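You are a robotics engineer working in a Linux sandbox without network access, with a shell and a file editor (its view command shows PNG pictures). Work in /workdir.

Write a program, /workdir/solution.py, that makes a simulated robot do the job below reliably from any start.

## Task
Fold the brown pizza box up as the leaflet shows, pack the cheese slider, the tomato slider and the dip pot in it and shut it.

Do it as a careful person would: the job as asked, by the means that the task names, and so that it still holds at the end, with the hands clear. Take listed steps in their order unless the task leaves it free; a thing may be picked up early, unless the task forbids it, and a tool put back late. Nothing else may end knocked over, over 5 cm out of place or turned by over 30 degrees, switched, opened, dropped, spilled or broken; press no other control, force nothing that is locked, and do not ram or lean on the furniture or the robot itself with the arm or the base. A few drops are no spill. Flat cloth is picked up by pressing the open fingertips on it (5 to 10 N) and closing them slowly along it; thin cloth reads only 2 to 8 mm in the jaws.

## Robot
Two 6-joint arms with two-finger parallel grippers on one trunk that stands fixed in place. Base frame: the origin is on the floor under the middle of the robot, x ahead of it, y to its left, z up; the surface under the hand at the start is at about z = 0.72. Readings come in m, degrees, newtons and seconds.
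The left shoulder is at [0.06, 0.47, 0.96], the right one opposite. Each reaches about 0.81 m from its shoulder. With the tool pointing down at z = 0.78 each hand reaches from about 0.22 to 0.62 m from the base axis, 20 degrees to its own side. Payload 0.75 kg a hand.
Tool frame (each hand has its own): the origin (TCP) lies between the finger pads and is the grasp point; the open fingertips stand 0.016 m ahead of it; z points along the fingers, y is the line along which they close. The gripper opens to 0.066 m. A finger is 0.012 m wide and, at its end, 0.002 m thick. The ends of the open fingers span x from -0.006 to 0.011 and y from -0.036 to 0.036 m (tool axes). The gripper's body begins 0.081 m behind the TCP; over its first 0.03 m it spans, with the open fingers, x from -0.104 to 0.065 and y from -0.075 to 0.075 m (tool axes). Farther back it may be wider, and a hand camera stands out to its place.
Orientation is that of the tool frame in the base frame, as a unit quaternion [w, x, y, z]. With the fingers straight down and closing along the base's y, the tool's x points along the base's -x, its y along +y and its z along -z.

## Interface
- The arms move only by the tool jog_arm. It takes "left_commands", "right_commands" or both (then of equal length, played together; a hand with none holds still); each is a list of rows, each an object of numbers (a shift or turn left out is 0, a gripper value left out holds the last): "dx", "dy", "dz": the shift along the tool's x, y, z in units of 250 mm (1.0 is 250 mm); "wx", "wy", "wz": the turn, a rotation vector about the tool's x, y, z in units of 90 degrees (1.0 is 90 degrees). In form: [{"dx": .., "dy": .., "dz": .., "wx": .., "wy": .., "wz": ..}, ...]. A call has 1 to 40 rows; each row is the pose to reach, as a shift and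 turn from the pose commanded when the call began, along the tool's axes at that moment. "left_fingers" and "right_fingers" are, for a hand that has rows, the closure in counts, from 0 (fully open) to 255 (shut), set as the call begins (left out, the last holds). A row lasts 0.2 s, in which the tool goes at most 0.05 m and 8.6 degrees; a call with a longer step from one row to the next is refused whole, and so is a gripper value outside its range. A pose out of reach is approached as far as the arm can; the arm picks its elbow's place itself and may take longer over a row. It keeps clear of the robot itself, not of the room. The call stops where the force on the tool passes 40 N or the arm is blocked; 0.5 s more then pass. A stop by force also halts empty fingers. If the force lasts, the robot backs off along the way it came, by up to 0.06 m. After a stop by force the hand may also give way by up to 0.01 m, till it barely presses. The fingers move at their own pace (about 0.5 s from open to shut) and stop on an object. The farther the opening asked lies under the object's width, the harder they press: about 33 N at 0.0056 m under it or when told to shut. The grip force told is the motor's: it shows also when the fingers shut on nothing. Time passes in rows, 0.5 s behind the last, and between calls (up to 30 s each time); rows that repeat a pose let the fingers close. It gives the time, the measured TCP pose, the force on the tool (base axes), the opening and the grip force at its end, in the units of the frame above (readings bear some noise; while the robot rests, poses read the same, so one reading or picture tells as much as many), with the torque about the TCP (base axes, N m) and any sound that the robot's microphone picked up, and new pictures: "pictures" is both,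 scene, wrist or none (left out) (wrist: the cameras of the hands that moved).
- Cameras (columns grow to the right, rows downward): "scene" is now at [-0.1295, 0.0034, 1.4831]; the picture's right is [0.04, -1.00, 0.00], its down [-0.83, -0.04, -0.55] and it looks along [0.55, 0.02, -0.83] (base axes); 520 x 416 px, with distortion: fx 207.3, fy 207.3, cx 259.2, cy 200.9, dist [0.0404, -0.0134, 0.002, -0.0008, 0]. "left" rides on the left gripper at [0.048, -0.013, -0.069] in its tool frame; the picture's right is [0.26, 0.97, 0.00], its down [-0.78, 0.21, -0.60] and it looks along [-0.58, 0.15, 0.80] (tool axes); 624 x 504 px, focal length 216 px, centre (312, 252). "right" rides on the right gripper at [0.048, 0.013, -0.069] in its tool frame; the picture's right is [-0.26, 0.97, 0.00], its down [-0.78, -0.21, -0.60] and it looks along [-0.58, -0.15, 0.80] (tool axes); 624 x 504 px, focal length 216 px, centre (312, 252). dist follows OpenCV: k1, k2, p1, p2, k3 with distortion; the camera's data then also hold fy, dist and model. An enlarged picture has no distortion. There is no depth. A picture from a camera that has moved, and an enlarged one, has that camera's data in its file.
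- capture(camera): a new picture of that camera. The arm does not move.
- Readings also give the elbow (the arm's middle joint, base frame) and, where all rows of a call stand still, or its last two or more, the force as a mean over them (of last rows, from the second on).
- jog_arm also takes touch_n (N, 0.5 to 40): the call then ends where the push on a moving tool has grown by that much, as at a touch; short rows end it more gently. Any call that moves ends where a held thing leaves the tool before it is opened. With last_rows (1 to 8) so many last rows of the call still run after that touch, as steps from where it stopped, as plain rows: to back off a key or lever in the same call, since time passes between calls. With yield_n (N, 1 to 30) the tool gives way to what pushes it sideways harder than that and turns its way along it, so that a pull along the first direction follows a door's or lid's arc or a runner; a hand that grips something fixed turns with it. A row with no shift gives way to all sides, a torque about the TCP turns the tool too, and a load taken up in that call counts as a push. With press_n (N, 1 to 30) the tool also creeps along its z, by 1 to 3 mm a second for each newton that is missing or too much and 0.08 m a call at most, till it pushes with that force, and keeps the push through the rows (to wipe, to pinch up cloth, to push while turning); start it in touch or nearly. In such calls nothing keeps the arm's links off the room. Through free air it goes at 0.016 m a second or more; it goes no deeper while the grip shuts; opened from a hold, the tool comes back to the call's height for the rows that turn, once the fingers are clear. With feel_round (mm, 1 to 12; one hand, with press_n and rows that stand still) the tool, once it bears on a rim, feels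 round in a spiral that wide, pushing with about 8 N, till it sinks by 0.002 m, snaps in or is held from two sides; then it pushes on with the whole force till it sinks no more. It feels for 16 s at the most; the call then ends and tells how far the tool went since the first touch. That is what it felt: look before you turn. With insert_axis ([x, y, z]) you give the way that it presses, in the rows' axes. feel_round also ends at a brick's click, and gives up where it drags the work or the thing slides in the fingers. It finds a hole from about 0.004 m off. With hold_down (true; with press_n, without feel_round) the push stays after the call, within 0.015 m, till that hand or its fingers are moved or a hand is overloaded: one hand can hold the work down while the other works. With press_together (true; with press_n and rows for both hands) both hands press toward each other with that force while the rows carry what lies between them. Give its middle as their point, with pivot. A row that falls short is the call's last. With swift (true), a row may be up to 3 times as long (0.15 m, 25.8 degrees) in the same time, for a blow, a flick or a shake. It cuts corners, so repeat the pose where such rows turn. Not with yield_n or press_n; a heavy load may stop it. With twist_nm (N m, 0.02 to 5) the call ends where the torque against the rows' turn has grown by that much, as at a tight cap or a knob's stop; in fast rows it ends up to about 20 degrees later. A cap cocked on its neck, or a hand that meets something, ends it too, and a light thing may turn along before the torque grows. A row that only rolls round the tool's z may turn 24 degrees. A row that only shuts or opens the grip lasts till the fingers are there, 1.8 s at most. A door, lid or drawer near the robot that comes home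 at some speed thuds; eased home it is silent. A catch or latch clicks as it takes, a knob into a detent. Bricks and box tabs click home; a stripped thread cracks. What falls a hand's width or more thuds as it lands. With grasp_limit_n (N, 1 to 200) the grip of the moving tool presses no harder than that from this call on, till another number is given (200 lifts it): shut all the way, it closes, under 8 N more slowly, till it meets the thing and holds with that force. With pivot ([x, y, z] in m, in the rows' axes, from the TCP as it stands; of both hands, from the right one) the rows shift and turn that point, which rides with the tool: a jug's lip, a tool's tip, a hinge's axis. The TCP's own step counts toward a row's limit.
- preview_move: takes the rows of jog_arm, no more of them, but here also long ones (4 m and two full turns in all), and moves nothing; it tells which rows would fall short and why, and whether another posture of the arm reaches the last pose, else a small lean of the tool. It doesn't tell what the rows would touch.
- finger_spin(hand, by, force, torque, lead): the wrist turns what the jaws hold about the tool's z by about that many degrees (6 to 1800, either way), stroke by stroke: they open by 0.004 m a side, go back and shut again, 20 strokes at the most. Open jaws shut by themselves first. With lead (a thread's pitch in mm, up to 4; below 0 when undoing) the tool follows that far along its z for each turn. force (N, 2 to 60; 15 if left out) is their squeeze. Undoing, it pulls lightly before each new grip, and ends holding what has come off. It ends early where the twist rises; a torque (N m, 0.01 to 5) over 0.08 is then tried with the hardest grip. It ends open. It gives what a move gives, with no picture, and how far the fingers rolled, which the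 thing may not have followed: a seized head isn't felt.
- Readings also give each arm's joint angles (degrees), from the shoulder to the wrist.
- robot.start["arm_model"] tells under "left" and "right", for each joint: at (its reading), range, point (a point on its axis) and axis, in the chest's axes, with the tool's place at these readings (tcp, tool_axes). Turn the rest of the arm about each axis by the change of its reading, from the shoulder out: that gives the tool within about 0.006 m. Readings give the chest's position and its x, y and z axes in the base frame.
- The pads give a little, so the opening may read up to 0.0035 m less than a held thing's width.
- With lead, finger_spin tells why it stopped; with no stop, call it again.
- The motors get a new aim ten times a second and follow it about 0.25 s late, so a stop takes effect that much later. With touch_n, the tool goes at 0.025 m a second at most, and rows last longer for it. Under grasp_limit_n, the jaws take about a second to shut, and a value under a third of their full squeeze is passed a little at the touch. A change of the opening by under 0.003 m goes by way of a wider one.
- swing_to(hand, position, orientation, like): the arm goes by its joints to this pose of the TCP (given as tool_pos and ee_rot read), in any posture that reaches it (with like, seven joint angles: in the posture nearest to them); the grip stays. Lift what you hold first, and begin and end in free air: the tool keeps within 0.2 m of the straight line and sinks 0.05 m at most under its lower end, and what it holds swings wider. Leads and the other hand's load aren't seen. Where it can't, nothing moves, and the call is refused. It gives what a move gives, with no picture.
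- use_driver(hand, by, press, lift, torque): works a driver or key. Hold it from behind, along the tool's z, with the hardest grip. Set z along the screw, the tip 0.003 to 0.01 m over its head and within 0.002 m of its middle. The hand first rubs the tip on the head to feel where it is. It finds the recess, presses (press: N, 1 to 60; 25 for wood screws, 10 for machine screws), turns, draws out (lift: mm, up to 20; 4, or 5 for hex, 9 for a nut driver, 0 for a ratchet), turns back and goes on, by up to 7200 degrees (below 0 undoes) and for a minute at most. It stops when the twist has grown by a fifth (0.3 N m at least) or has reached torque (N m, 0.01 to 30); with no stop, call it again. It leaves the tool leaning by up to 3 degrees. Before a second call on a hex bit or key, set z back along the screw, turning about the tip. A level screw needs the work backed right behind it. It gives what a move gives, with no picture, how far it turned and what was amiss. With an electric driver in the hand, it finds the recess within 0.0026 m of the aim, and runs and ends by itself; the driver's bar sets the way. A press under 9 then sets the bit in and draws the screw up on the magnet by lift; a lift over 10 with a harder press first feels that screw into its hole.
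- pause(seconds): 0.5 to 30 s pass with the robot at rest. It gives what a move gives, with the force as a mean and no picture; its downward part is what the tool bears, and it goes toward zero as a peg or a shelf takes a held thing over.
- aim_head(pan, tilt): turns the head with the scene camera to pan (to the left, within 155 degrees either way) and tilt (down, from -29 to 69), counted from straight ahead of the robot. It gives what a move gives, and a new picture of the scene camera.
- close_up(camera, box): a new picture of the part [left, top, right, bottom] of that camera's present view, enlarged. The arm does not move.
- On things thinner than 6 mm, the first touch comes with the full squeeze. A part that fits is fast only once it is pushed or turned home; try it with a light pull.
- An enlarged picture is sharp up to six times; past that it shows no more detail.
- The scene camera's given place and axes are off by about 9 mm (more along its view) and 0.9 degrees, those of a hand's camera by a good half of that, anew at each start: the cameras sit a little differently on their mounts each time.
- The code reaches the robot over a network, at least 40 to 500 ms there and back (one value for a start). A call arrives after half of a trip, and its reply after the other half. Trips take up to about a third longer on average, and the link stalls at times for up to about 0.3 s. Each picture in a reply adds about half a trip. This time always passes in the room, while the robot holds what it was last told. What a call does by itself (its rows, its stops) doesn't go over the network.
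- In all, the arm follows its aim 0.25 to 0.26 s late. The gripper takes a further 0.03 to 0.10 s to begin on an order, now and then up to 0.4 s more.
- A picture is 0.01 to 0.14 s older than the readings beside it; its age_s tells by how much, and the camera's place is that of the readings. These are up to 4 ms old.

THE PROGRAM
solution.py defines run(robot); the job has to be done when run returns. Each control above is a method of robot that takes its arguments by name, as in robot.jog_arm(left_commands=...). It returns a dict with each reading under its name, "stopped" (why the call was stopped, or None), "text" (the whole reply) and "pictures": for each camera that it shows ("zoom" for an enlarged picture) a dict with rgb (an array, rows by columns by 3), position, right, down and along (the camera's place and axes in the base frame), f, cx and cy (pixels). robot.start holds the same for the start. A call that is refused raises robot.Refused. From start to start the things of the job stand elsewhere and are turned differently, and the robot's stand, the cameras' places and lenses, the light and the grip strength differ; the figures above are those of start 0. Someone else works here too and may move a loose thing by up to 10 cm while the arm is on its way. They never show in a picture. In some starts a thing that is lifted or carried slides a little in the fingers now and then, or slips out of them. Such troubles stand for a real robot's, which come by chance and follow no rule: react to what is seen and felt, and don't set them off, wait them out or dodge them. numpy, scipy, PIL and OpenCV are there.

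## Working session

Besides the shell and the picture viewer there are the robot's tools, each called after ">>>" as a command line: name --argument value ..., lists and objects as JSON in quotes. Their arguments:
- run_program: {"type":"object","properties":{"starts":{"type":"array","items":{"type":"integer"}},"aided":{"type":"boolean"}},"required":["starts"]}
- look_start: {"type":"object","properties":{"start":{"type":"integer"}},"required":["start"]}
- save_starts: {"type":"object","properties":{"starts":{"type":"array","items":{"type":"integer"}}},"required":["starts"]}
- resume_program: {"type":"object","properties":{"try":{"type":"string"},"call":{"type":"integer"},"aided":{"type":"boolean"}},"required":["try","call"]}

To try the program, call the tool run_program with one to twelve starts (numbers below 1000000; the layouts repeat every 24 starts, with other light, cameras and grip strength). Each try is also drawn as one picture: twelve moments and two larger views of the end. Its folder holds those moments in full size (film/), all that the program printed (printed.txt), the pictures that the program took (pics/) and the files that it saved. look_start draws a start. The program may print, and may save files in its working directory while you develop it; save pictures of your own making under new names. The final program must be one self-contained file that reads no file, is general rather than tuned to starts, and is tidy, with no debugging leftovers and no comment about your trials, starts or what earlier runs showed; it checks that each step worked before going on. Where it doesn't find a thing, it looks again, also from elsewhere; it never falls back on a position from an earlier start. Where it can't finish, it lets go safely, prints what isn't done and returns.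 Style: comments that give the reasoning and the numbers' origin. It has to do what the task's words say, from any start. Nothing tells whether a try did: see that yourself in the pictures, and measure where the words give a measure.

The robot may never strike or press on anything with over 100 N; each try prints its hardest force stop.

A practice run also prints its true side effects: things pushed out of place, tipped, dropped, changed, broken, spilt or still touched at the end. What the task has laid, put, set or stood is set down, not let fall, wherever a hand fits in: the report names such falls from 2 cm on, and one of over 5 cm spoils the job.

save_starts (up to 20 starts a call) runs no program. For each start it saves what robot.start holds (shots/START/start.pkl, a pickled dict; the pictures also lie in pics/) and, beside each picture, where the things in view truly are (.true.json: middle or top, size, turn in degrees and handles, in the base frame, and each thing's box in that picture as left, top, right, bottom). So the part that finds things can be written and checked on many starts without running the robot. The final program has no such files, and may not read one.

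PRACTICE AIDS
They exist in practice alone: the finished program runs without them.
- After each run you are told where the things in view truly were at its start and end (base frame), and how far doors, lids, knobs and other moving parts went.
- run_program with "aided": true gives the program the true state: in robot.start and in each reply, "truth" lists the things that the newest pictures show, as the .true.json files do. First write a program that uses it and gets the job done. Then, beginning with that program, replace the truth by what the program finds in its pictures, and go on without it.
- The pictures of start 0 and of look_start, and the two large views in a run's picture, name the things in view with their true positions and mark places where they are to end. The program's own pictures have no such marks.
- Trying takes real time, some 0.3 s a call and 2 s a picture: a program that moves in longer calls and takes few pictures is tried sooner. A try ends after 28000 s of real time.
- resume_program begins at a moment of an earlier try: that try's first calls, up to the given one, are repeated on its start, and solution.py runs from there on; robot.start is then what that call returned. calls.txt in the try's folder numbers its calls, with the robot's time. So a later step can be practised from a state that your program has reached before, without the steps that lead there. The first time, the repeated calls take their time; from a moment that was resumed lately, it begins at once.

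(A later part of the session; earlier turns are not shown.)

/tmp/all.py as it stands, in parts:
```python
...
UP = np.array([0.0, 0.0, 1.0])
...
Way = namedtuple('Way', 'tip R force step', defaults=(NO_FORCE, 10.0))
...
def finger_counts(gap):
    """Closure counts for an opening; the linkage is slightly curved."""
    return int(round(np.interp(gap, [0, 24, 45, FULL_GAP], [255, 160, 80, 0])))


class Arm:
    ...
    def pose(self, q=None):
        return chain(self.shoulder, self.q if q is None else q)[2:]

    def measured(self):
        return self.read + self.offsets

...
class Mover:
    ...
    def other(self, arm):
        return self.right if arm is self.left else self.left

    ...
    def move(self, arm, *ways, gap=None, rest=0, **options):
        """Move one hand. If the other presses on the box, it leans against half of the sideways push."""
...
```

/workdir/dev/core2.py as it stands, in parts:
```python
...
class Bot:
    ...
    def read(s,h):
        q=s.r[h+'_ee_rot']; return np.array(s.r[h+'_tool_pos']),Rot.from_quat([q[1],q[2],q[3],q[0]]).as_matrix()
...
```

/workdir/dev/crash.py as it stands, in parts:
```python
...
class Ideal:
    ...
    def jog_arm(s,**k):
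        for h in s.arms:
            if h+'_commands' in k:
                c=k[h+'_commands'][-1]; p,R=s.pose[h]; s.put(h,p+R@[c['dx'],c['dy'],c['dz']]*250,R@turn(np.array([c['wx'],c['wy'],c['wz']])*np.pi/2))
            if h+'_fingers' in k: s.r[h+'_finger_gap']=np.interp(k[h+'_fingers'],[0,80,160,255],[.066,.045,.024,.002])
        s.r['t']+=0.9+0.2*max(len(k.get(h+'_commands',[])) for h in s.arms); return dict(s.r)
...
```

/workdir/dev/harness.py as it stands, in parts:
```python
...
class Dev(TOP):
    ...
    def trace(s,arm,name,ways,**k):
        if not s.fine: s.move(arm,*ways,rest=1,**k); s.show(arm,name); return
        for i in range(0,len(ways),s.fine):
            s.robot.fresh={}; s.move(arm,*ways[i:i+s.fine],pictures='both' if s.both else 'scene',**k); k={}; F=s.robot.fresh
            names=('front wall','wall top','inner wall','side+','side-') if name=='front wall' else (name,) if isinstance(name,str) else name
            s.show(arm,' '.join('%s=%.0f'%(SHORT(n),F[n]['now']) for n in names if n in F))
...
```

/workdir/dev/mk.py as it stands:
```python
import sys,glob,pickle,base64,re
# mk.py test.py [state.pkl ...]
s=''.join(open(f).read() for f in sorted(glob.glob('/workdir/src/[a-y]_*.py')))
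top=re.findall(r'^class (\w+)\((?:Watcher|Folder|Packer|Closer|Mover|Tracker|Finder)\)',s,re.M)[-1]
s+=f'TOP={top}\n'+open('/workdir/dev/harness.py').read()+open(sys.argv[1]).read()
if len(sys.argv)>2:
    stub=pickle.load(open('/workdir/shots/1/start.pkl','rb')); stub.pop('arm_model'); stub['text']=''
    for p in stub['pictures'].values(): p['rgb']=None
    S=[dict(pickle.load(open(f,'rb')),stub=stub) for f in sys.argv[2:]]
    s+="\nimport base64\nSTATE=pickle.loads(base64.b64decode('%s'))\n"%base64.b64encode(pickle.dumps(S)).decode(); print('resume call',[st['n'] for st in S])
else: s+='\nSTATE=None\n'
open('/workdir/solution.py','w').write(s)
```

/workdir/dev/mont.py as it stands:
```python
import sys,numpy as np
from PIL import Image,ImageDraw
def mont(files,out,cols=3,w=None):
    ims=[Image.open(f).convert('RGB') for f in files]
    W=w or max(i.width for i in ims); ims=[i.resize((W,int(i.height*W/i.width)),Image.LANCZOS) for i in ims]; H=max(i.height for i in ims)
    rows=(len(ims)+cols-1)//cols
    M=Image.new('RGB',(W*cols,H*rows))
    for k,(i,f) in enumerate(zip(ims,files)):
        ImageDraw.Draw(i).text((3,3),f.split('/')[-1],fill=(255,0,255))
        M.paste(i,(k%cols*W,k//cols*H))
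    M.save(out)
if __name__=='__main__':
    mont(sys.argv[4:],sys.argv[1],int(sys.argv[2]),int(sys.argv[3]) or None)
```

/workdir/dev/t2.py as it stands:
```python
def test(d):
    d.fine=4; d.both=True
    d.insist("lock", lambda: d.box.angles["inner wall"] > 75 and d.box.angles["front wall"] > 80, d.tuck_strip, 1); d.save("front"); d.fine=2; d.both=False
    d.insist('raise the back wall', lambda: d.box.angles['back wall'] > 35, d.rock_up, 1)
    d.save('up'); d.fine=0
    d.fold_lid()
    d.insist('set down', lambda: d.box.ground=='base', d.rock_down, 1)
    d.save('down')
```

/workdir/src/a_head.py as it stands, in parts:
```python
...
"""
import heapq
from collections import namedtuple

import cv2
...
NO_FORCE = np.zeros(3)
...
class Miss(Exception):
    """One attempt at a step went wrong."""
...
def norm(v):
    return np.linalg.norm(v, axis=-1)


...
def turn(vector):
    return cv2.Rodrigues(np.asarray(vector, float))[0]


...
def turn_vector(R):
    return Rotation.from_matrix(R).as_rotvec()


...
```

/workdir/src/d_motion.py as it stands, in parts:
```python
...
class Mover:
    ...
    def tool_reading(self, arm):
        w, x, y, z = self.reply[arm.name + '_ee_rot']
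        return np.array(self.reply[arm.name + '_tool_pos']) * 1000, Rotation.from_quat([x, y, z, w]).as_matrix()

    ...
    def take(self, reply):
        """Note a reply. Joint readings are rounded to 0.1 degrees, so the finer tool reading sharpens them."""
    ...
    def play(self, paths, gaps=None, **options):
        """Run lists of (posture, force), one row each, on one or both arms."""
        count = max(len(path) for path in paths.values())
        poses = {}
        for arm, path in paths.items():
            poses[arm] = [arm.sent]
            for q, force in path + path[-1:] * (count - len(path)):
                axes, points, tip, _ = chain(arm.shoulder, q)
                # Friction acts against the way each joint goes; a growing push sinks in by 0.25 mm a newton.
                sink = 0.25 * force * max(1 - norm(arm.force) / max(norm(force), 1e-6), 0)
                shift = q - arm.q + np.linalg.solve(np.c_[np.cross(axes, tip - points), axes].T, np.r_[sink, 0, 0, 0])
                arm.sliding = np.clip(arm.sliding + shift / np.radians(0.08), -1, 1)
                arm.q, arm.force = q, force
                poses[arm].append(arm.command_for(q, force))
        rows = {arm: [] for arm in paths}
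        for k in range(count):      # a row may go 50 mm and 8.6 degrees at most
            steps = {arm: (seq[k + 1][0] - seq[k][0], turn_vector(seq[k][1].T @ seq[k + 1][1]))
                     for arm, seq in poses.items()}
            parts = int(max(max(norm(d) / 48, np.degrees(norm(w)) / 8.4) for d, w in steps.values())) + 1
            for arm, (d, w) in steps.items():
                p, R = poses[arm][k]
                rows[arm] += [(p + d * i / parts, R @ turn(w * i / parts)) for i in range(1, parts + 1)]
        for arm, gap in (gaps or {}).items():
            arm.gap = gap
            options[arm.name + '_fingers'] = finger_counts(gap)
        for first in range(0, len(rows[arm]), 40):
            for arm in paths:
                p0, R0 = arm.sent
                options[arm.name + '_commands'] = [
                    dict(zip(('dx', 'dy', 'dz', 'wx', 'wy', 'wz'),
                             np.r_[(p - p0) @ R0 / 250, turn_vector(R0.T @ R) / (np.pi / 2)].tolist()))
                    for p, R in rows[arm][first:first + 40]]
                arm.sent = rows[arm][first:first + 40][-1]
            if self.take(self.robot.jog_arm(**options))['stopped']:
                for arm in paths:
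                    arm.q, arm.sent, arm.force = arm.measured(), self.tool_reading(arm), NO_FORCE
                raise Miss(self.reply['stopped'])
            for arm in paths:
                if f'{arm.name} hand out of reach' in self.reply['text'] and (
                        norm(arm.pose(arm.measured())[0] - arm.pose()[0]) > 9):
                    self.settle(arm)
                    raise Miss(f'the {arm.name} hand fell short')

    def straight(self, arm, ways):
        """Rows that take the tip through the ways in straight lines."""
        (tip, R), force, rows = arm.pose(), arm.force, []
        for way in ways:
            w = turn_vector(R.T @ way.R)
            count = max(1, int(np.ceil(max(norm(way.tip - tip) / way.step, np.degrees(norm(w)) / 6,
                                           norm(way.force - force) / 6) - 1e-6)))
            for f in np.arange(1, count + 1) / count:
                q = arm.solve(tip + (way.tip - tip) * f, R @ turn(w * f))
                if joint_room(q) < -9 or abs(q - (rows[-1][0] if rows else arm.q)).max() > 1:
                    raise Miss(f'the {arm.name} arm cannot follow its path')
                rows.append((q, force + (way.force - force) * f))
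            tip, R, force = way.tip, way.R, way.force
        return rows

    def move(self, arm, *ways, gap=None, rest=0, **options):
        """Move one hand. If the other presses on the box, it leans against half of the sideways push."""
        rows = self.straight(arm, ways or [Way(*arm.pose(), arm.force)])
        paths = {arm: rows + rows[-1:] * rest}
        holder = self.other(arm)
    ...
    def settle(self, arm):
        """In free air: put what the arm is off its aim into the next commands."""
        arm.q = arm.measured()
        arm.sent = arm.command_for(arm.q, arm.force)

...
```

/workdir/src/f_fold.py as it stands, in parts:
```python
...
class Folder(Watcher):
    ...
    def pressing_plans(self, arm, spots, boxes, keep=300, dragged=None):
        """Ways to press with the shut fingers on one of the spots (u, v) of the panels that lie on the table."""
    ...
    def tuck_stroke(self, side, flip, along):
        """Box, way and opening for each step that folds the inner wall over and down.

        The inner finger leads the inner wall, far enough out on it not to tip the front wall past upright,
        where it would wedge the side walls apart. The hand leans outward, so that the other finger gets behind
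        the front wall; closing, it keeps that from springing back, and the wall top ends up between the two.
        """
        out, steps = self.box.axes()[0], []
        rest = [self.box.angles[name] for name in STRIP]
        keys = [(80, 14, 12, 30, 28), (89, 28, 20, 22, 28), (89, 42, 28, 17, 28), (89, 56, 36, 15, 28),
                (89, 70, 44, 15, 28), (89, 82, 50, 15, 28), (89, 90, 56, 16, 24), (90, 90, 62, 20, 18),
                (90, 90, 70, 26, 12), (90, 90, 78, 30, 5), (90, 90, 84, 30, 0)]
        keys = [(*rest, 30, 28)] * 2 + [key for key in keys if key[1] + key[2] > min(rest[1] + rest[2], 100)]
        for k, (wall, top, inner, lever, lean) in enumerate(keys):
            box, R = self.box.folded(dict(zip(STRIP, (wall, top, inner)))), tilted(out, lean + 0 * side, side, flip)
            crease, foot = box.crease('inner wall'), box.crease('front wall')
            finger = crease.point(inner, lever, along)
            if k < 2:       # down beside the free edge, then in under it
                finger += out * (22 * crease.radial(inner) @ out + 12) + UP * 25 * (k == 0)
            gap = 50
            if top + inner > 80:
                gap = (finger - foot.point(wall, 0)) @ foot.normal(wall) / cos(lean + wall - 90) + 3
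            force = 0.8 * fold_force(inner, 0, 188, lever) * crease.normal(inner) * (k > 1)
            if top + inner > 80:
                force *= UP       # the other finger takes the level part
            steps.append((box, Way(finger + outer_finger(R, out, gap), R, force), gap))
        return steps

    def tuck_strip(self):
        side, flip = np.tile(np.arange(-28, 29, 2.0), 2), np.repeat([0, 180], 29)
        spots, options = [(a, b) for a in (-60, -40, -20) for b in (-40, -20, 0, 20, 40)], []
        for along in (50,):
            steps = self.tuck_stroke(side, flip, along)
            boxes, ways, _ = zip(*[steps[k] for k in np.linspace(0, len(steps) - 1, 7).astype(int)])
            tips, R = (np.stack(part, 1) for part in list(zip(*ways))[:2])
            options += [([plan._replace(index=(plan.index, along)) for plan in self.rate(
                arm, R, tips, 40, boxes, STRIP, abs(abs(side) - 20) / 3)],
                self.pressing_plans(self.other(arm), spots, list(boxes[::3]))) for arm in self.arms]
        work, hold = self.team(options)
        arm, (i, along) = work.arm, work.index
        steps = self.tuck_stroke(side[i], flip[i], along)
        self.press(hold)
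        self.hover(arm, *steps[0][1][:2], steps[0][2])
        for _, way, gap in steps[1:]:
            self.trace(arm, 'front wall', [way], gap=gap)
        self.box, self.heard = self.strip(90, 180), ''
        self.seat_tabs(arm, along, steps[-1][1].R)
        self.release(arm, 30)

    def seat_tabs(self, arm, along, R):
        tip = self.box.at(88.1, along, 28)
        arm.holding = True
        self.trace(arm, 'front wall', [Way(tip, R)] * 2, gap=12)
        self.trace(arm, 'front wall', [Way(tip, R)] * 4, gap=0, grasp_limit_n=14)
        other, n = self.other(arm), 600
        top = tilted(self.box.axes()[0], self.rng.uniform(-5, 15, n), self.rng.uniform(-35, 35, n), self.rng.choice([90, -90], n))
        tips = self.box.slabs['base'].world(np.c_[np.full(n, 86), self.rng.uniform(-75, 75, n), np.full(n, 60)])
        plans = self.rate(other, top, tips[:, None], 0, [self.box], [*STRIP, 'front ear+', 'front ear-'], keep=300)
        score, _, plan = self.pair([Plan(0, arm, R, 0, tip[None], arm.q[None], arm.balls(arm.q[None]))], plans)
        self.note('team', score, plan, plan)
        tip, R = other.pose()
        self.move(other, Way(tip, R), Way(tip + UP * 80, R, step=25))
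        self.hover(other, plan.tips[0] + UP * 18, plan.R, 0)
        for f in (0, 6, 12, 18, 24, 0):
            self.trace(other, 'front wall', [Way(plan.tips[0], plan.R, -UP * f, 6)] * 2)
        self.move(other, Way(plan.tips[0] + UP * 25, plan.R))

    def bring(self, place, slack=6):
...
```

```bash
cd /workdir; cut -c1-170 $(ls -d runs/*|tail -1)/log.txt | grep -v "^ *\(File\|~\|\^\)"
```

```text
221 team 86 apart 37: l 27 at [177 50] z [-0 -34] | r 30 at [-20 -20] z [4 21]
227   FW=51 WT=13 IW=12 S+=83 S-=86 l tip [170 52 67] err [-7 2 -1] ff [0 0 0] F [0 1 2] gap 50.0 grip 0.1
228   FW=87 WT=14 IW=13 S+=83 S-=86 l tip [106 52 81] err [-10 2 1] ff [-2 0 -0] F [3 5 -0] gap 49.8 grip 0.0
229   FW=91 WT=22 IW=19 S+=83 S-=86 l tip [94 51 74] err [-2 1 7] ff [-2 0 -2] F [9 14 13] gap 49.7 grip 0.1
230   FW=91 WT=22 IW=19 S+=83 S-=86 l tip [95 47 72] err [0 -3 15] ff [-2 -0 -5] F [11 17 20] gap 49.8 grip 0.0
231   FW=90 WT=23 IW=19 S+=83 S-=86 l tip [94 43 69] err [10 -7 14] ff [0 0 -6] F [8 13 18] gap 29.5 grip 1.6
232   FW=90 WT=24 IW=18 S+=83 S-=86 l tip [93 43 69] err [9 -7 21] ff [0 0 -7] F [11 18 25] gap 29.3 grip 1.4
233   FW=90 WT=24 IW=18 S+=83 S-=86 l tip [95 38 66] err [11 -12 23] ff [0 0 -6] F [7 14 22] gap 27.3 grip 2.2
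234   FW=91 WT=19 IW=14 S+=83 S-=85 l tip [100 35 62] err [14 -15 22] ff [0 0 -4] F [4 1 9] gap 23.1 grip 0.2
235   FW=94 WT=19 IW=13 S+=82 S-=80 l tip [98 35 61] err [13 -15 25] ff [0 0 -3] F [8 13 20] gap 23.1 grip 0.1
236   FW=101 WT=14 IW=4 S+=75 S-=73 l tip [91 35 61] err [6 -15 31] ff [0 0 -2] F [7 12 23] gap 23.0 grip 0.0
237   FW=103 WT=12 IW=2 S+=73 S-=72 l tip [87 35 63] err [1 -15 36] ff [0 0 -1] F [7 17 25] gap 18.2 grip 0.1
238   FW=103 WT=10 IW=4 S+=70 S-=70 l tip [86 34 64] err [-2 -16 37] ff [0 0 -1] F [6 14 23] gap 15.4 grip 0.2
239   FW=102 WT=10 IW=5 S+=70 S-=70 l tip [85 35 64] err [-3 -15 36] ff [0 0 0] F [4 7 14] gap 12.0 grip 0.0
240   FW=100 WT=12 IW=8 S+=70 S-=69 l tip [80 34 65] err [-8 -16 37] ff [0 0 0] F [1 1 14] gap 0.0 grip 6.1
240 team 61 apart -80: r 31 at [86 -66] z [-10 55] | r 31 at [86 -66] z [-10 55]
244   FW=100 WT=12 IW=8 S+=70 S-=68 r tip [87 -67 60] err [1 -1 -0] ff [0 0 0] F [-1 0 3] gap 0.0 grip 17.3
245   FW=101 WT=12 IW=8 S+=70 S-=68 r tip [86 -68 56] err [0 -2 -4] ff [0 0 -6] F [-1 1 3] gap 0.0 grip 17.1
246   FW=101 WT=12 IW=8 S+=69 S-=68 r tip [87 -68 55] err [1 -2 -5] ff [0 0 -12] F [-3 1 8] gap 0.0 grip 17.5
247   FW=101 WT=12 IW=8 S+=69 S-=68 r tip [87 -68 55] err [1 -2 -5] ff [0 0 -18] F [3 -1 14] gap 0.0 grip 16.7
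248   FW=101 WT=12 IW=8 S+=69 S-=68 r tip [87 -68 55] err [1 -3 -5] ff [0 0 -24] F [-2 1 20] gap 0.0 grip 16.7
249   FW=101 WT=12 IW=8 S+=69 S-=68 r tip [86 -66 57] err [-0 -1 -3] ff [0 0 0] F [-3 2 0] gap 0.0 grip 17.4
251 | left hand out of reach, approached as far as the arm can: row 1 (row 1: the arm can't take that pose from this posture; short by 0.0 m and 3.0 degrees)
251 miss lock the left hand fell short
255    T look [ 314.1 -179.2   51. ]  BE+=86 BE-=87 FE+=106 FE-=106 FW=96 IW=9 S+=69 S-=68 WT=14
255 Traceback (most recent call last):
    try: test(d)
    d.insist("lock", lambda: d.box.angles["inner wall"] > 75 and d.box.angles["front wall"] > 80, d.tuck_strip, 1); d.save("front"); d.fine=2; d.both=False
    raise GiveUp(f'could not {what}')
<run_path>.GiveUp: could not lock

255 END t=549
```

```bash
cd /workdir; ls runs/040_start20/pics | grep png | tr '\n' ' ' | cut -c1-400; P=runs/040_start20/pics; L=($(ls $P/*_left.png)); R=($(ls $P/*_right.png)); python3 dev/mont.py v/m.png 3 560 ${L[3]} ${L[5]} ${L[10]} ${R[3]} ${R[5]} ${R[10]}
```

```text
264_zoom.png 270_left.png 270_scene.png 271_left.png 271_right.png 271_scene.png 272_left.png 272_right.png 272_scene.png 273_left.png 273_right.png 273_scene.png 274_left.png 274_right.png 274_scene.png 275_left.png 275_right.png 275_scene.png 276_left.png 276_right.png 276_scene.png 277_left.png 277_right.png 277_scene.png 278_left.png 278_right.png 278_scene.png 279_left.png 279_right.png 279_s
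```

View /workdir/v/m.png

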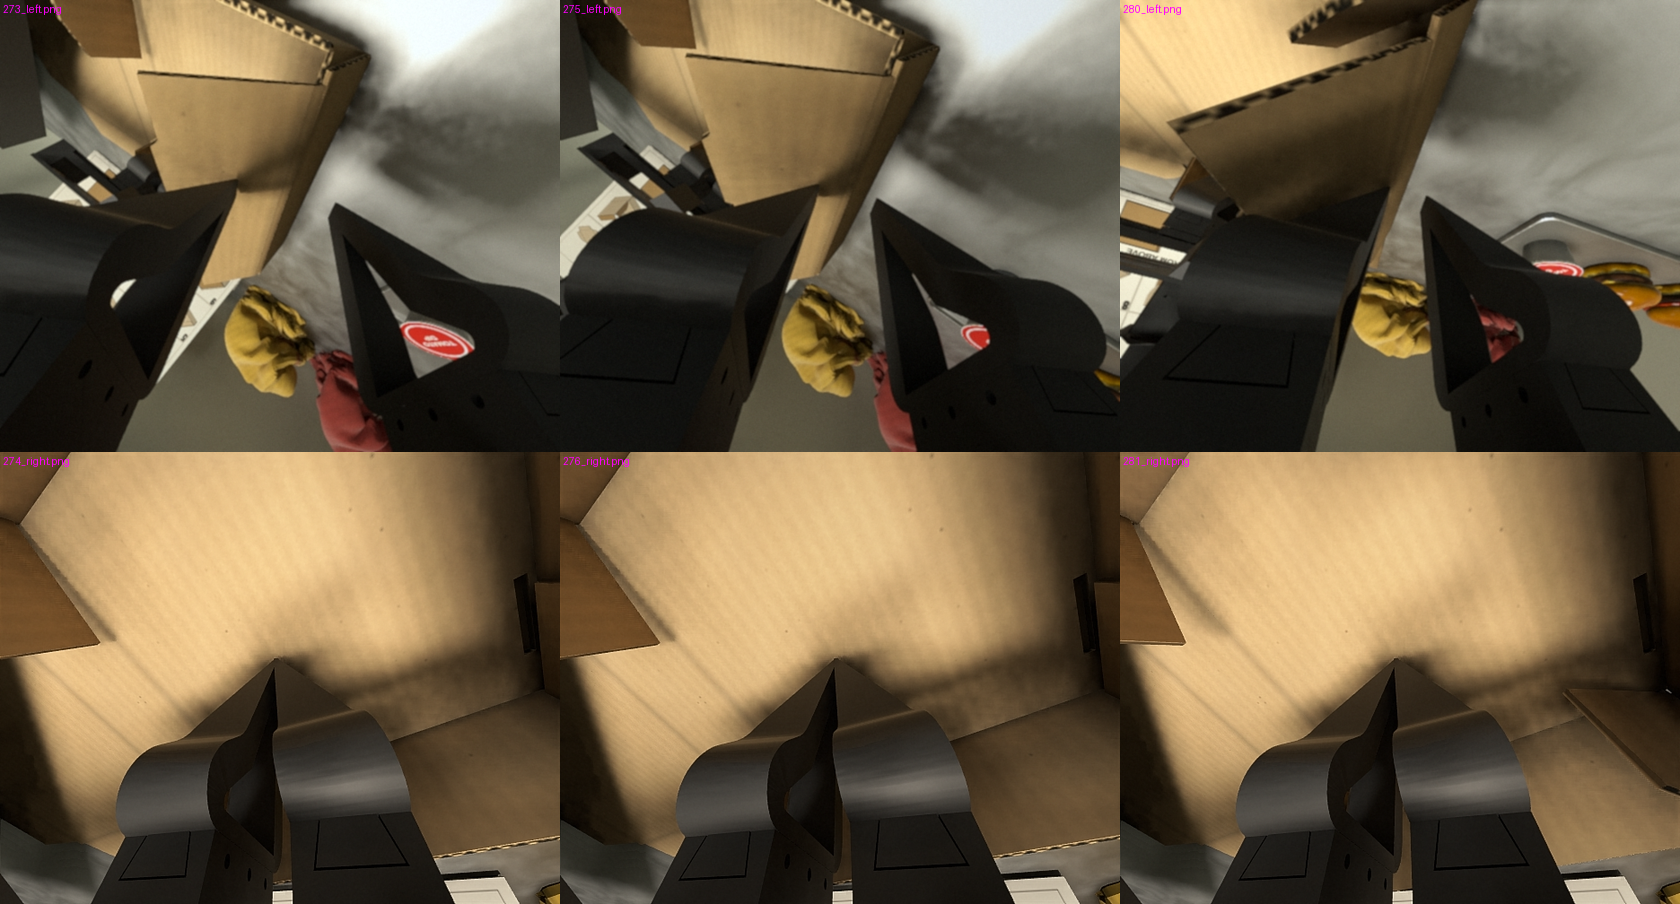

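```bash
cd /workdir; python3 - <<'E'
p='src/f_fold.py'; s=open(p).read()
s=s.replace('''abs(abs(side) - 20) / 3)],
                self.pressing_plans(self.other(arm), spots, list(boxes[::3])))''','''abs(abs(side) - 20) / 3)],
                self.pressing_plans(self.other(arm), spots, [box for box, _, _ in steps[2:9]]))''')
s=s.replace("for a in (-60, -40, -20) for b in (-40, -20, 0, 20, 40)], []","for a in (-60, -45, -30) for b in (-40, -20, 0, 20, 40)], []")
open(p,'w').write(s)
E
python3 dev/mk.py dev/t2.py runs/038_start20/state_strip.pkl; N=200 python3 dev/crash.py | head -2 | cut -c1-120
```

```text
resume call [221]
221 team 86 apart 31: l 26 at [177 50] z [-0 -44] | r 30 at [-60 20] z [-12 19]
227    l tip [171 51 68] err [-6 1 0] ff [0 0 0] F [-0 1 0] gap 50.0 grip 0.0
```

>>> resume_program --try "038_start20" --call 221 --aided true

```text
start 20: the program ran to its end; ended at 525 s after 14 calls; force stops 0; side effects: slider box inner is still touched; picture: runs/041_start20/film.png
truly, at the start (base frame, m): brown pizza box middle [0.327, -0.247, 0.721], turned 114.0 degrees; cheese slider middle [0.594, 0.038, 0.745], turned -45.0 degrees; brown pizza box inside top [0.325, -0.247, 0.723], turned 114.0 degrees; tomato slider middle [0.656, 0.101, 0.745], turned -5.0 degrees; dip pot middle [0.532, -0.024, 0.738], turned -45.0 degrees; brown pizza box front wall middle [0.436, -0.199, 0.721], turned to -0.0 degrees (shut 90.0, open 0.0); brown pizza box wall top middle [0.464, -0.186, 0.721], turned to -0.0 degrees (shut 90.0, open 0.0); brown pizza box right front ear middle [0.384, -0.086, 0.721], turned to -0.0 degrees (shut 90.0, open 0.0); brown pizza box right side middle [0.276, -0.133, 0.721], turned to 0.0 degrees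 (shut 90.0, open 0.0); brown pizza box inner wall middle [0.492, -0.174, 0.721], turned to -0.0 degrees (shut 90.0, open 0.0); brown pizza box left front ear middle [0.484, -0.313, 0.721], turned to -0.0 degrees (shut 90.0, open 0.0); brown pizza box left side middle [0.377, -0.36, 0.721], turned to 0.0 degrees (shut 90.0, open 0.0); brown pizza box back wall middle [0.217, -0.295, 0.721], turned to -0.0 degrees (shut 90.0, open 0.0); brown pizza box left back ear middle [0.269, -0.408, 0.721], turned to 0.0 degrees (shut 90.0, open 0.0); order tray middle [0.594, 0.038, 0.724], turned -45.0 degrees; pizza box leaflet middle [0.449, -0.538, 0.853], turned -141.0 degrees
truly, at the end (base frame, m): brown pizza box middle [0.311, -0.193, 0.721], turned 138.0 degrees; cheese slider middle [0.595, 0.039, 0.745], turned -45.0 degrees; brown pizza box inside top [0.31, -0.195, 0.723], turned 138.0 degrees; tomato slider middle [0.657, 0.101, 0.745], turned -5.0 degrees; dip pot middle [0.533, -0.023, 0.738], turned -45.0 degrees; brown pizza box inner wall middle [0.373, -0.124, 0.796], turned to 31.1 degrees (shut 90.0, open 0.0); brown pizza box wall top middle [0.387, -0.109, 0.775], turned to 41.0 degrees (shut 90.0, open 0.0); brown pizza box right front ear middle [0.317, -0.083, 0.751], turned to 92.8 degrees (shut 90.0, open 0.0); brown pizza box right back ear middle [0.199, -0.214, 0.751], turned to 86.5 degrees (shut 90.0, open 0.0); brown pizza box front wall middle [0.38, -0.117, 0.747], turned to 65.1 degrees (shut 90.0, open 0.0); brown pizza box back wall middle [0.231, -0.282, 0.721], turned to 0.0 degrees (shut 90.0, open 0.0); brown pizza box right side middle [0.237, -0.128, 0.749], turned to 85.9 degrees (shut 90.0, open 0.0); brown pizza box left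 back ear middle [0.302, -0.306, 0.751], turned to 87.4 degrees (shut 90.0, open 0.0); brown pizza box left side middle [0.384, -0.259, 0.749], turned to 86.8 degrees (shut 90.0, open 0.0); brown pizza box left front ear middle [0.42, -0.175, 0.751], turned to 92.5 degrees (shut 90.0, open 0.0); brown pizza box lid middle [0.155, -0.367, 0.721], turned to -0.0 degrees (shut 90.0, open 0.0)
truly, parts that move: brown pizza box front wall turns from 90 (shut) to 0 (open) degrees: -0 at the start, -0 to 91.1 on the way, 65.1 at the end; brown pizza box wall top turns from 90 (shut) to 0 (open) degrees: -0 at the start, -0 to 62.3 on the way, 41 at the end; brown pizza box right front ear turns from 90 (shut) to 0 (open) degrees: -0 at the start, -0 to 99.8 on the way, 92.8 at the end; brown pizza box right side turns from 90 (shut) to 0 (open) degrees: 0 at the start, 0 to 85.9 on the way, 85.9 at the end; brown pizza box inner wall turns from 90 (shut) to 0 (open) degrees: -0 at the start, -0 to 53 on the way, 31.1 at the end; brown pizza box left front ear turns from 90 (shut) to 0 (open) degrees: -0 at the start, -0 to 102.1 on the way, 92.5 at the end; brown pizza box left side turns from 90 (shut) to 0 (open) degrees: 0 at the start, 0 to 86.8 on the way, 86.8 at the end; brown pizza box back wall turns from 90 (shut) to 0 (open) degrees: -0 at the start, -0 to 0.1 on the way, 0 at the end
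Failed to lock (stopped in row 1 (left hand): the held thing left the tool; the commanded pose is now the measured one), looking again.
```

```bash
cd /workdir; cut -c1-170 $(ls -d runs/*|tail -1)/log.txt | grep -v "^ *\(File\|~\|\^\)"
```

```text
221 team 86 apart 31: l 26 at [177 50] z [-0 -44] | r 30 at [-60 20] z [-12 19]
227   FW=51 WT=13 IW=12 S+=83 S-=86 l tip [172 51 67] err [-5 1 -1] ff [0 0 0] F [-0 -1 1] gap 50.0 grip 0.0
228   FW=86 WT=14 IW=13 S+=83 S-=86 l tip [107 53 79] err [-8 3 -1] ff [-2 0 -0] F [2 3 -1] gap 49.8 grip 0.0
229   FW=91 WT=32 IW=27 S+=83 S-=86 l tip [88 52 67] err [-8 2 -0] ff [-2 0 -2] F [3 7 5] gap 49.8 grip 0.0
230   FW=91 WT=46 IW=29 S+=83 S-=86 l tip [84 52 58] err [-11 2 1] ff [-2 -0 -5] F [2 4 6] gap 50.4 grip 0.9
231   FW=91 WT=57 IW=29 S+=83 S-=86 l tip [79 52 58] err [-6 2 3] ff [0 0 -6] F [2 9 11] gap 30.1 grip 3.3
232   FW=91 WT=62 IW=30 S+=85 S-=86 l tip [78 52 54] err [-6 2 6] ff [0 0 -7] F [2 10 15] gap 30.4 grip 4.5
233   FW=91 WT=62 IW=35 S+=85 S-=86 l tip [78 51 53] err [-7 1 10] ff [0 0 -6] F [3 14 18] gap 30.0 grip 7.9
234 | stopped in row 1 (left hand): the held thing left the tool; the commanded pose is now the measured one
234 miss lock stopped in row 1 (left hand): the held thing left the tool; the commanded pose is now the measured one
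235 | stopped in row 4 (left hand): the held thing left the tool; the commanded pose is now the measured one
235 eback (most recent call last):
    try: test(d)
    d.insist("lock", lambda: d.box.angles["inner wall"] > 75 and d.box.angles["front wall"] > 80, d.tuck_strip, 1); d.save("front"); d.fine=2; d.both=False
    self.withdraw()
    self.play(paths)
    try: super().play(paths,gaps,**k)
    raise Miss(self.reply['stopped'])
<run_path>.Miss: stopped in row 4 (left hand): the held thing left the tool; the commanded pose is now the measured one

235 END t=525
```

```bash
cd /workdir; python3 - <<'E'
p='src/f_fold.py'; s=open(p).read()
a=s.index("        keys = [(80, 14, 12, 30, 28)"); b=s.index("        keys = [(*rest, 30, 28)] * 2")
s=s[:a]+'''        keys = [(78, 14, 12, 33, 28), (87, 22, 19, 33, 28), (88, 34, 27, 33, 28), (88, 47, 29, 33, 28),
                (88, 56, 35, 32, 28), (88, 57, 48, 31, 28), (88, 58, 62, 30, 27), (88, 60, 75, 30, 22),
                (89, 62, 87, 30, 15), (89, 64, 97, 30, 7), (90, 64, 106, 30, 0)]
'''+s[b:]
open(p,'w').write(s)
p='src/d_motion.py'; s=open(p).read()
a=s.index("        rows = {arm: [] for arm in paths}\n"); b=s.index("    def straight(")
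s=s[:a]+'''        for arm, gap in (gaps or {}).items():
            arm.gap = gap
            options[arm.name + '_fingers'] = finger_counts(gap)
        while poses[arm]:
            poses = {arm: seq[1:] for arm, seq in self.legal_rows(poses).items()}
            for arm, seq in poses.items():
                p0, R0 = arm.sent
                options[arm.name + '_commands'] = [
                    dict(zip(('dx', 'dy', 'dz', 'wx', 'wy', 'wz'),
                             np.r_[(p - p0) @ R0 / 250, turn_vector(R0.T @ R) / (np.pi / 2)].tolist()))
                    for p, R in seq[:40]]
            stopped = self.take(self.robot.jog_arm(**options))['stopped']
            for arm, seq in poses.items():
                arm.sent = self.tool_reading(arm) if stopped else seq[:40][-1]
            # Open jaws that slide off a panel are taken for a lost hold; that is no reason to stop.
            slid = re.search(r'row (\\d+) \\((\\w+) hand\\): the held thing left', stopped or '')
            if stopped and not (slid and not getattr(self, slid[2]).holding):
                for arm in paths:
                    arm.q, arm.force = arm.measured(), NO_FORCE
                raise Miss(stopped)
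            poses = {arm: seq[int(slid[1]) if slid else 40:] for arm, seq in poses.items()}
            for arm in paths:
                if f'{arm.name} hand out of reach' in self.reply['text'] and not poses[arm] and (
                        norm(arm.pose(arm.measured())[0] - arm.pose()[0]) > 9 + norm(arm.force)):
                    self.settle(arm)
                    raise Miss(f'the {arm.name} hand fell short')

    @staticmethod
    def legal_rows(poses):
        """The last commanded pose and these, with more between where a row would pass 50 mm or 8.6 degrees."""
        rows = {arm: [arm.sent] for arm in poses}
        for goals in zip(*poses.values()):
            steps = [(seq[-1], p - seq[-1][0], turn_vector(seq[-1][1].T @ R))
                     for seq, (p, R) in zip(rows.values(), goals)]
            parts = int(max(max(norm(d) / 48, np.degrees(norm(w)) / 8.4) for _, d, w in steps)) + 1
            for seq, ((p, R), d, w) in zip(rows.values(), steps):
                seq += [(p + d * i / parts, R @ turn(w * i / parts)) for i in range(1, parts + 1)]
        return rows

'''+s[b:]
s=s.replace("            poses[arm] = [arm.sent]\n","            poses[arm] = []\n")
open(p,'w').write(s)
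p='src/a_head.py'; s=open(p).read(); s=s.replace("import heapq\n","import heapq\nimport re\n"); open(p,'w').write(s)
E
python3 dev/mk.py dev/t2.py runs/038_start20/state_strip.pkl; N=200 python3 dev/crash.py | head -24 | cut -c1-120
```

```text
resume call [221]
221 team 88 apart 30: l 28 at [177 50] z [-0 -41] | r 30 at [-60 20] z [-12 19]
227    l tip [171 51 68] err [-6 1 0] ff [0 0 0] F [-0 1 0] gap 50.0 grip 0.0
228    l tip [101 47 104] err [-17 -3 21] ff [-1 -0 -0] F [-0 1 0] gap 50.0 grip 0.0
229    l tip [78 53 82] err [-17 3 4] ff [-2 0 -1] F [-0 1 0] gap 50.0 grip 0.0
230    l tip [70 53 71] err [-14 3 2] ff [-1 -0 -2] F [-0 1 0] gap 50.0 grip 0.0
231    l tip [69 52 62] err [-11 2 2] ff [-1 -0 -2] F [-0 1 0] gap 50.0 grip 0.0
232    l tip [71 50 52] err [-5 0 1] ff [0 0 -3] F [-0 1 0] gap 46.6 grip 0.0
233    l tip [74 50 44] err [-3 0 -1] ff [0 0 -4] F [-0 1 0] gap 44.7 grip 0.0
234    l tip [74 52 37] err [-5 2 -2] ff [0 0 -4] F [-0 1 0] gap 40.5 grip 0.0
235    l tip [75 49 43] err [-6 -1 9] ff [0 0 -4] F [-0 1 0] gap 34.5 grip 0.0
236    l tip [78 51 32] err [-5 1 0] ff [0 0 -3] F [-0 1 0] gap 27.9 grip 0.0
237    l tip [80 50 33] err [-6 0 2] ff [0 0 -2] F [-0 1 0] gap 22.1 grip 0.0
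238    l tip [81 49 34] err [-6 -1 4] ff [0 0 -1] F [-0 1 0] gap 17.7 grip 0.0
239    l tip [85 48 31] err [-3 -2 3] ff [0 0 0] F [-0 1 0] gap 12.9 grip 0.0
240    l tip [85 48 31] err [-3 -2 3] ff [0 0 0] F [-0 1 0] gap 2.0 grip 0.0
240 team 61 apart -80: r 31 at [86 -60] z [-1 48] | r 31 at [86 -60] z [-1 48]
244    r tip [83 -55 57] err [-3 5 -3] ff [0 0 0] F [-0 0 1] gap 2.0 grip 0.1
245    r tip [80 -56 52] err [-6 4 -8] ff [0 0 -6] F [-0 0 1] gap 2.0 grip 0.1
246    r tip [78 -57 47] err [-8 3 -13] ff [0 0 -12] F [-0 0 1] gap 2.0 grip 0.1
247    r tip [76 -58 42] err [-10 2 -18] ff [0 0 -18] F [-0 0 1] gap 2.0 grip 0.1
248    r tip [71 -59 34] err [-15 2 -26] ff [0 0 -24] F [-0 0 1] gap 2.0 grip 0.1
249    r tip [83 -55 57] err [-3 5 -3] ff [0 0 0] F [-0 0 1] gap 2.0 grip 0.1
252 STATE front t=49
252 hold 26 right
```

>>> resume_program --try "038_start20" --call 221 --aided true

```text
start 20: the program ran to its end; ended at 550 s after 34 calls; force stops 0; side effects: none; picture: runs/042_start20/film.png
truly, at the start (base frame, m): brown pizza box middle [0.327, -0.247, 0.721], turned 114.0 degrees; cheese slider middle [0.594, 0.038, 0.745], turned -45.0 degrees; brown pizza box inside top [0.325, -0.247, 0.723], turned 114.0 degrees; tomato slider middle [0.656, 0.101, 0.745], turned -5.0 degrees; dip pot middle [0.532, -0.024, 0.738], turned -45.0 degrees; brown pizza box front wall middle [0.436, -0.199, 0.721], turned to -0.0 degrees (shut 90.0, open 0.0); brown pizza box wall top middle [0.464, -0.186, 0.721], turned to -0.0 degrees (shut 90.0, open 0.0); brown pizza box right front ear middle [0.384, -0.086, 0.721], turned to -0.0 degrees (shut 90.0, open 0.0); brown pizza box right side middle [0.276, -0.133, 0.721], turned to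 0.0 degrees (shut 90.0, open 0.0); brown pizza box inner wall middle [0.492, -0.174, 0.721], turned to -0.0 degrees (shut 90.0, open 0.0); brown pizza box left front ear middle [0.484, -0.313, 0.721], turned to -0.0 degrees (shut 90.0, open 0.0); brown pizza box left side middle [0.377, -0.36, 0.721], turned to 0.0 degrees (shut 90.0, open 0.0); brown pizza box back wall middle [0.217, -0.295, 0.721], turned to -0.0 degrees (shut 90.0, open 0.0); brown pizza box left back ear middle [0.269, -0.408, 0.721], turned to 0.0 degrees (shut 90.0, open 0.0); order tray middle [0.594, 0.038, 0.724], turned -45.0 degrees; pizza box leaflet middle [0.449, -0.538, 0.853], turned -141.0 degrees
truly, at the end (base frame, m): brown pizza box middle [0.325, -0.174, 0.721], turned 137.0 degrees; cheese slider middle [0.595, 0.039, 0.745], turned -45.0 degrees; brown pizza box inside top [0.324, -0.175, 0.723], turned 137.0 degrees; tomato slider middle [0.657, 0.101, 0.745], turned -5.0 degrees; dip pot middle [0.533, -0.023, 0.738], turned -45.0 degrees; brown pizza box inner wall middle [0.393, -0.102, 0.787], turned to 37.3 degrees (shut 90.0, open 0.0); brown pizza box left front ear middle [0.436, -0.156, 0.75], turned to 88.9 degrees (shut 90.0, open 0.0); brown pizza box right front ear middle [0.335, -0.062, 0.75], turned to 88.9 degrees (shut 90.0, open 0.0); brown pizza box wall top middle [0.409, -0.084, 0.769], turned to 56.2 degrees (shut 90.0, open 0.0); brown pizza box front wall middle [0.399, -0.095, 0.744], turned to 53.8 degrees (shut 90.0, open 0.0); brown pizza box left side middle [0.397, -0.24, 0.749], turned to 88.0 degrees (shut 90.0, open 0.0); brown pizza box right side middle [0.254, -0.107, 0.749], turned to 87.1 degrees (shut 90.0, open 0.0); brown pizza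 box left back ear middle [0.314, -0.286, 0.75], turned to 87.4 degrees (shut 90.0, open 0.0); brown pizza box right back ear middle [0.214, -0.193, 0.75], turned to 86.5 degrees (shut 90.0, open 0.0); brown pizza box back wall middle [0.244, -0.261, 0.722], turned to 0.1 degrees (shut 90.0, open 0.0); order tray middle [0.595, 0.039, 0.724], turned -45.0 degrees
truly, parts that move: brown pizza box front wall turns from 90 (shut) to 0 (open) degrees: -0 at the start, -0 to 91.1 on the way, 53.8 at the end; brown pizza box wall top turns from 90 (shut) to 0 (open) degrees: -0 at the start, -0 to 94.3 on the way, 56.2 at the end; brown pizza box right front ear turns from 90 (shut) to 0 (open) degrees: -0 at the start, -0 to 98 on the way, 88.9 at the end; brown pizza box right side turns from 90 (shut) to 0 (open) degrees: 0 at the start, 0 to 89.7 on the way, 87.1 at the end; brown pizza box inner wall turns from 90 (shut) to 0 (open) degrees: -0 at the start, -0 to 66.9 on the way, 37.3 at the end; brown pizza box left front ear turns from 90 (shut) to 0 (open) degrees: -0 at the start, -0 to 102.3 on the way, 88.9 at the end; brown pizza box left side turns from 90 (shut) to 0 (open) degrees: 0 at the start, 0 to 89.7 on the way, 88 at the end; brown pizza box back wall turns from 90 (shut) to 0 (open) degrees: -0 at the start, -0 to 3.3 on the way, 0.1 at the end
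```

```bash
cd /workdir; cut -c1-170 $(ls -d runs/*|tail -1)/log.txt | grep -v "^ *\(File\|~\|\^\)"
```

```text
221 team 88 apart 30: l 28 at [177 50] z [-0 -41] | r 30 at [-60 20] z [-12 19]
227   FW=51 WT=13 IW=12 S+=83 S-=86 l tip [174 51 66] err [-3 1 -2] ff [0 0 0] F [-0 -0 1] gap 50.0 grip 0.0
228   FW=84 WT=14 IW=13 S+=83 S-=86 l tip [111 51 83] err [-8 1 1] ff [-1 -0 -0] F [2 1 -2] gap 49.8 grip 0.0
229   FW=91 WT=22 IW=20 S+=83 S-=86 l tip [92 51 76] err [-3 1 -2] ff [-2 0 -1] F [3 7 4] gap 49.8 grip 0.0
230   FW=91 WT=33 IW=28 S+=83 S-=86 l tip [84 51 68] err [-1 1 -1] ff [-1 -0 -2] F [4 7 4] gap 49.8 grip 0.1
231   FW=91 WT=48 IW=29 S+=83 S-=86 l tip [79 51 59] err [-0 1 -1] ff [-1 -0 -2] F [3 9 6] gap 50.0 grip 0.2
232   FW=91 WT=58 IW=31 S+=84 S-=85 l tip [76 50 52] err [-1 0 1] ff [0 0 -3] F [2 8 7] gap 47.2 grip 0.9
233   FW=91 WT=61 IW=34 S+=85 S-=85 l tip [73 48 49] err [-4 -2 5] ff [0 0 -4] F [1 5 9] gap 45.8 grip 0.9
234   FW=91 WT=61 IW=40 S+=85 S-=85 l tip [73 48 47] err [-5 -2 9] ff [0 0 -4] F [1 5 11] gap 42.6 grip 3.9
235 | stopped in row 1 (left hand): the held thing left the tool; the commanded pose is now the measured one
235   FW=90 WT=71 IW=48 S+=87 S-=87 l tip [77 47 41] err [-4 -3 7] ff [0 0 -4] F [-2 -0 2] gap 38.4 grip 0.8
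236 | stopped in row 2 (left hand): the held thing left the tool; the commanded pose is now the measured one
236   FW=87 WT=80 IW=48 S+=88 S-=88 l tip [79 47 40] err [-4 -3 8] ff [0 0 -3] F [-1 -1 2] gap 32.3 grip 1.4
237 | stopped in row 3 (left hand): the held thing left the tool; the commanded pose is now the measured one
237   FW=88 WT=86 IW=53 S+=89 S-=89 l tip [82 47 39] err [-4 -3 8] ff [0 0 -2] F [-0 1 2] gap 25.9 grip 1.9
238 | stopped in row 3 (left hand): the held thing left the tool; the commanded pose is now the measured one
238   FW=88 WT=87 IW=54 S+=89 S-=89 l tip [82 46 39] err [-5 -4 9] ff [0 0 -1] F [-3 -3 0] gap 29.7 grip 1.1
239   FW=89 WT=94 IW=67 S+=90 S-=90 l tip [86 46 40] err [-2 -4 12] ff [0 0 0] F [0 4 6] gap 15.5 grip 11.7
240   FW=89 WT=94 IW=67 S+=90 S-=90 l tip [86 46 40] err [-2 -4 12] ff [0 0 0] F [1 4 7] gap 15.5 grip 13.7
240 team 61 apart -80: r 31 at [86 -60] z [-1 48] | r 31 at [86 -60] z [-1 48]
244   FW=89 WT=94 IW=67 S+=90 S-=90 r tip [85 -60 61] err [-1 0 1] ff [0 0 0] F [-1 1 2] gap 0.0 grip 17.0
245   FW=89 WT=94 IW=67 S+=90 S-=90 r tip [85 -61 59] err [-1 -0 -1] ff [0 0 -6] F [2 1 4] gap 0.0 grip 17.2
246   FW=89 WT=94 IW=67 S+=90 S-=90 r tip [85 -61 59] err [-1 -0 -1] ff [0 0 -12] F [1 0 9] gap 0.0 grip 17.2
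247   FW=89 WT=94 IW=67 S+=90 S-=90 r tip [85 -61 58] err [-1 -0 -2] ff [0 0 -18] F [-0 1 13] gap 0.0 grip 17.2
248   FW=89 WT=94 IW=67 S+=90 S-=90 r tip [85 -61 58] err [-1 -1 -2] ff [0 0 -24] F [0 0 20] gap 0.0 grip 17.0
249   FW=89 WT=94 IW=67 S+=90 S-=90 r tip [84 -61 59] err [-2 -0 -1] ff [0 0 0] F [-1 1 0] gap 0.0 grip 17.3
255    T look [ 323.1 -173.6   46.7]  BE+=86 BE-=87 FE+=89 FE-=89 FW=59 IW=38 S+=88 S-=88 WT=58
255 Traceback (most recent call last):
    try: test(d)
    d.insist("lock", lambda: d.box.angles["inner wall"] > 75 and d.box.angles["front wall"] > 80, d.tuck_strip, 1); d.save("front"); d.fine=2; d.both=False
    raise GiveUp(f'could not {what}')
<run_path>.GiveUp: could not lock

255 END t=550
```

```bash
cd /workdir; python3 - <<'E'
p='src/f_fold.py'; s=open(p).read()
s=s.replace('''        self.trace(arm, 'front wall', [Way(tip, R)] * 2, gap=12)
        self.trace(arm, 'front wall', [Way(tip, R)] * 4, gap=0, grasp_limit_n=14)
''','''        self.trace(arm, 'front wall', [Way(tip, R)] * 4, gap=0)
        self.trace(arm, 'front wall', [Way(tip, R)] * 4, gap=11)
''')
s=s.replace("for f in (0, 6, 12, 18, 24, 0):","for f in (0, 12, 24):")
s=s.replace("        self.move(other, Way(plan.tips[0] + UP * 25, plan.R))\n","        self.trace(arm, 'front wall', [Way(*arm.pose())] * 4, gap=0)\n        self.move(other, Way(plan.tips[0], plan.R), Way(plan.tips[0] + UP * 25, plan.R))\n")
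open(p,'w').write(s)
E
python3 dev/mk.py dev/t2.py runs/038_start20/state_strip.pkl; N=200 python3 dev/crash.py | head -24 | tail -8| cut -c1-120
```

```text
resume call [221]
244    r tip [83 -55 57] err [-3 5 -3] ff [0 0 0] F [-0 0 1] gap 2.0 grip 0.1
245    r tip [78 -57 47] err [-8 3 -13] ff [0 0 -12] F [-0 0 1] gap 2.0 grip 0.1
246    r tip [71 -59 34] err [-15 2 -26] ff [0 0 -24] F [-0 0 1] gap 2.0 grip 0.1
247    l tip [85 48 31] err [-3 -2 3] ff [0 0 0] F [-0 1 0] gap 2.0 grip 0.0
250 STATE front t=48
250 hold 26 right
255   pinch r tip [88 -0 18] err [0 -1 0] ff [0 0 0] F [-0 0 1] gap 2.0 grip 0.1
256    r tip [140 -11 59] err [10 -7 17] ff [0 0 0] F [-0 0 1] gap 2.0 grip 0.1
```

>>> resume_program --try "038_start20" --call 221 --aided true

```text
start 20: the program ran to its end; ended at 550 s after 32 calls; force stops 0; side effects: none; picture: runs/043_start20/film.png
truly, at the start (base frame, m): brown pizza box middle [0.327, -0.247, 0.721], turned 114.0 degrees; cheese slider middle [0.594, 0.038, 0.745], turned -45.0 degrees; brown pizza box inside top [0.325, -0.247, 0.723], turned 114.0 degrees; tomato slider middle [0.656, 0.101, 0.745], turned -5.0 degrees; dip pot middle [0.532, -0.024, 0.738], turned -45.0 degrees; brown pizza box front wall middle [0.436, -0.199, 0.721], turned to -0.0 degrees (shut 90.0, open 0.0); brown pizza box wall top middle [0.464, -0.186, 0.721], turned to -0.0 degrees (shut 90.0, open 0.0); brown pizza box right front ear middle [0.384, -0.086, 0.721], turned to -0.0 degrees (shut 90.0, open 0.0); brown pizza box right side middle [0.276, -0.133, 0.721], turned to 0.0 degrees (shut 90.0, open 0.0); brown pizza box inner wall middle [0.492, -0.174, 0.721], turned to -0.0 degrees (shut 90.0, open 0.0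); brown pizza box left front ear middle [0.484, -0.313, 0.721], turned to -0.0 degrees (shut 90.0, open 0.0); brown pizza box left side middle [0.377, -0.36, 0.721], turned to 0.0 degrees (shut 90.0, open 0.0); brown pizza box back wall middle [0.217, -0.295, 0.721], turned to -0.0 degrees (shut 90.0, open 0.0); brown pizza box left back ear middle [0.269, -0.408, 0.721], turned to 0.0 degrees (shut 90.0, open 0.0); order tray middle [0.594, 0.038, 0.724], turned -45.0 degrees; pizza box leaflet middle [0.449, -0.538, 0.853], turned -141.0 degrees
truly, at the end (base frame, m): brown pizza box middle [0.321, -0.174, 0.722], turned 138.0 degrees; cheese slider middle [0.595, 0.039, 0.745], turned -45.0 degrees; brown pizza box inside top [0.319, -0.175, 0.723], turned 138.0 degrees; tomato slider middle [0.657, 0.101, 0.745], turned -5.0 degrees; dip pot middle [0.533, -0.023, 0.738], turned -45.0 degrees; brown pizza box inner wall middle [0.389, -0.099, 0.786], turned to 47.2 degrees (shut 90.0, open 0.0); brown pizza box left front ear middle [0.431, -0.154, 0.75], turned to 88.9 degrees (shut 90.0, open 0.0); brown pizza box right front ear middle [0.33, -0.062, 0.751], turned to 88.8 degrees (shut 90.0, open 0.0); brown pizza box wall top middle [0.405, -0.082, 0.769], turned to 48.5 degrees (shut 90.0, open 0.0); brown pizza box front wall middle [0.394, -0.094, 0.743], turned to 52.3 degrees (shut 90.0, open 0.0); brown pizza box left side middle [0.393, -0.24, 0.749], turned to 87.7 degrees (shut 90.0, open 0.0); brown pizza box right side middle [0.248, -0.107, 0.749], turned to 86.6 degrees (shut 90.0, open 0.0); brown pizza box left back ear middle [0.311, -0.286, 0.75], turned to 87.4 degrees (shut 90.0, open 0.0); brown pizza box right back ear middle [0.209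, -0.194, 0.751], turned to 86.5 degrees (shut 90.0, open 0.0); brown pizza box back wall middle [0.24, -0.262, 0.722], turned to -0.0 degrees (shut 90.0, open 0.0); order tray middle [0.595, 0.039, 0.724], turned -45.0 degrees
truly, parts that move: brown pizza box front wall turns from 90 (shut) to 0 (open) degrees: -0 at the start, -0 to 91 on the way, 52.3 at the end; brown pizza box wall top turns from 90 (shut) to 0 (open) degrees: -0 at the start, -0 to 85.2 on the way, 48.5 at the end; brown pizza box right front ear turns from 90 (shut) to 0 (open) degrees: -0 at the start, -0 to 98 on the way, 88.8 at the end; brown pizza box right side turns from 90 (shut) to 0 (open) degrees: 0 at the start, 0 to 88.9 on the way, 86.6 at the end; brown pizza box inner wall turns from 90 (shut) to 0 (open) degrees: -0 at the start, -0 to 81.3 on the way, 47.2 at the end; brown pizza box left front ear turns from 90 (shut) to 0 (open) degrees: -0 at the start, -0 to 101.2 on the way, 88.9 at the end; brown pizza box left side turns from 90 (shut) to 0 (open) degrees: 0 at the start, 0 to 88.9 on the way, 87.7 at the end; brown pizza box back wall turns from 90 (shut) to 0 (open) degrees: -0 at the start, -0 to 0.3 on the way, -0 at the end
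```

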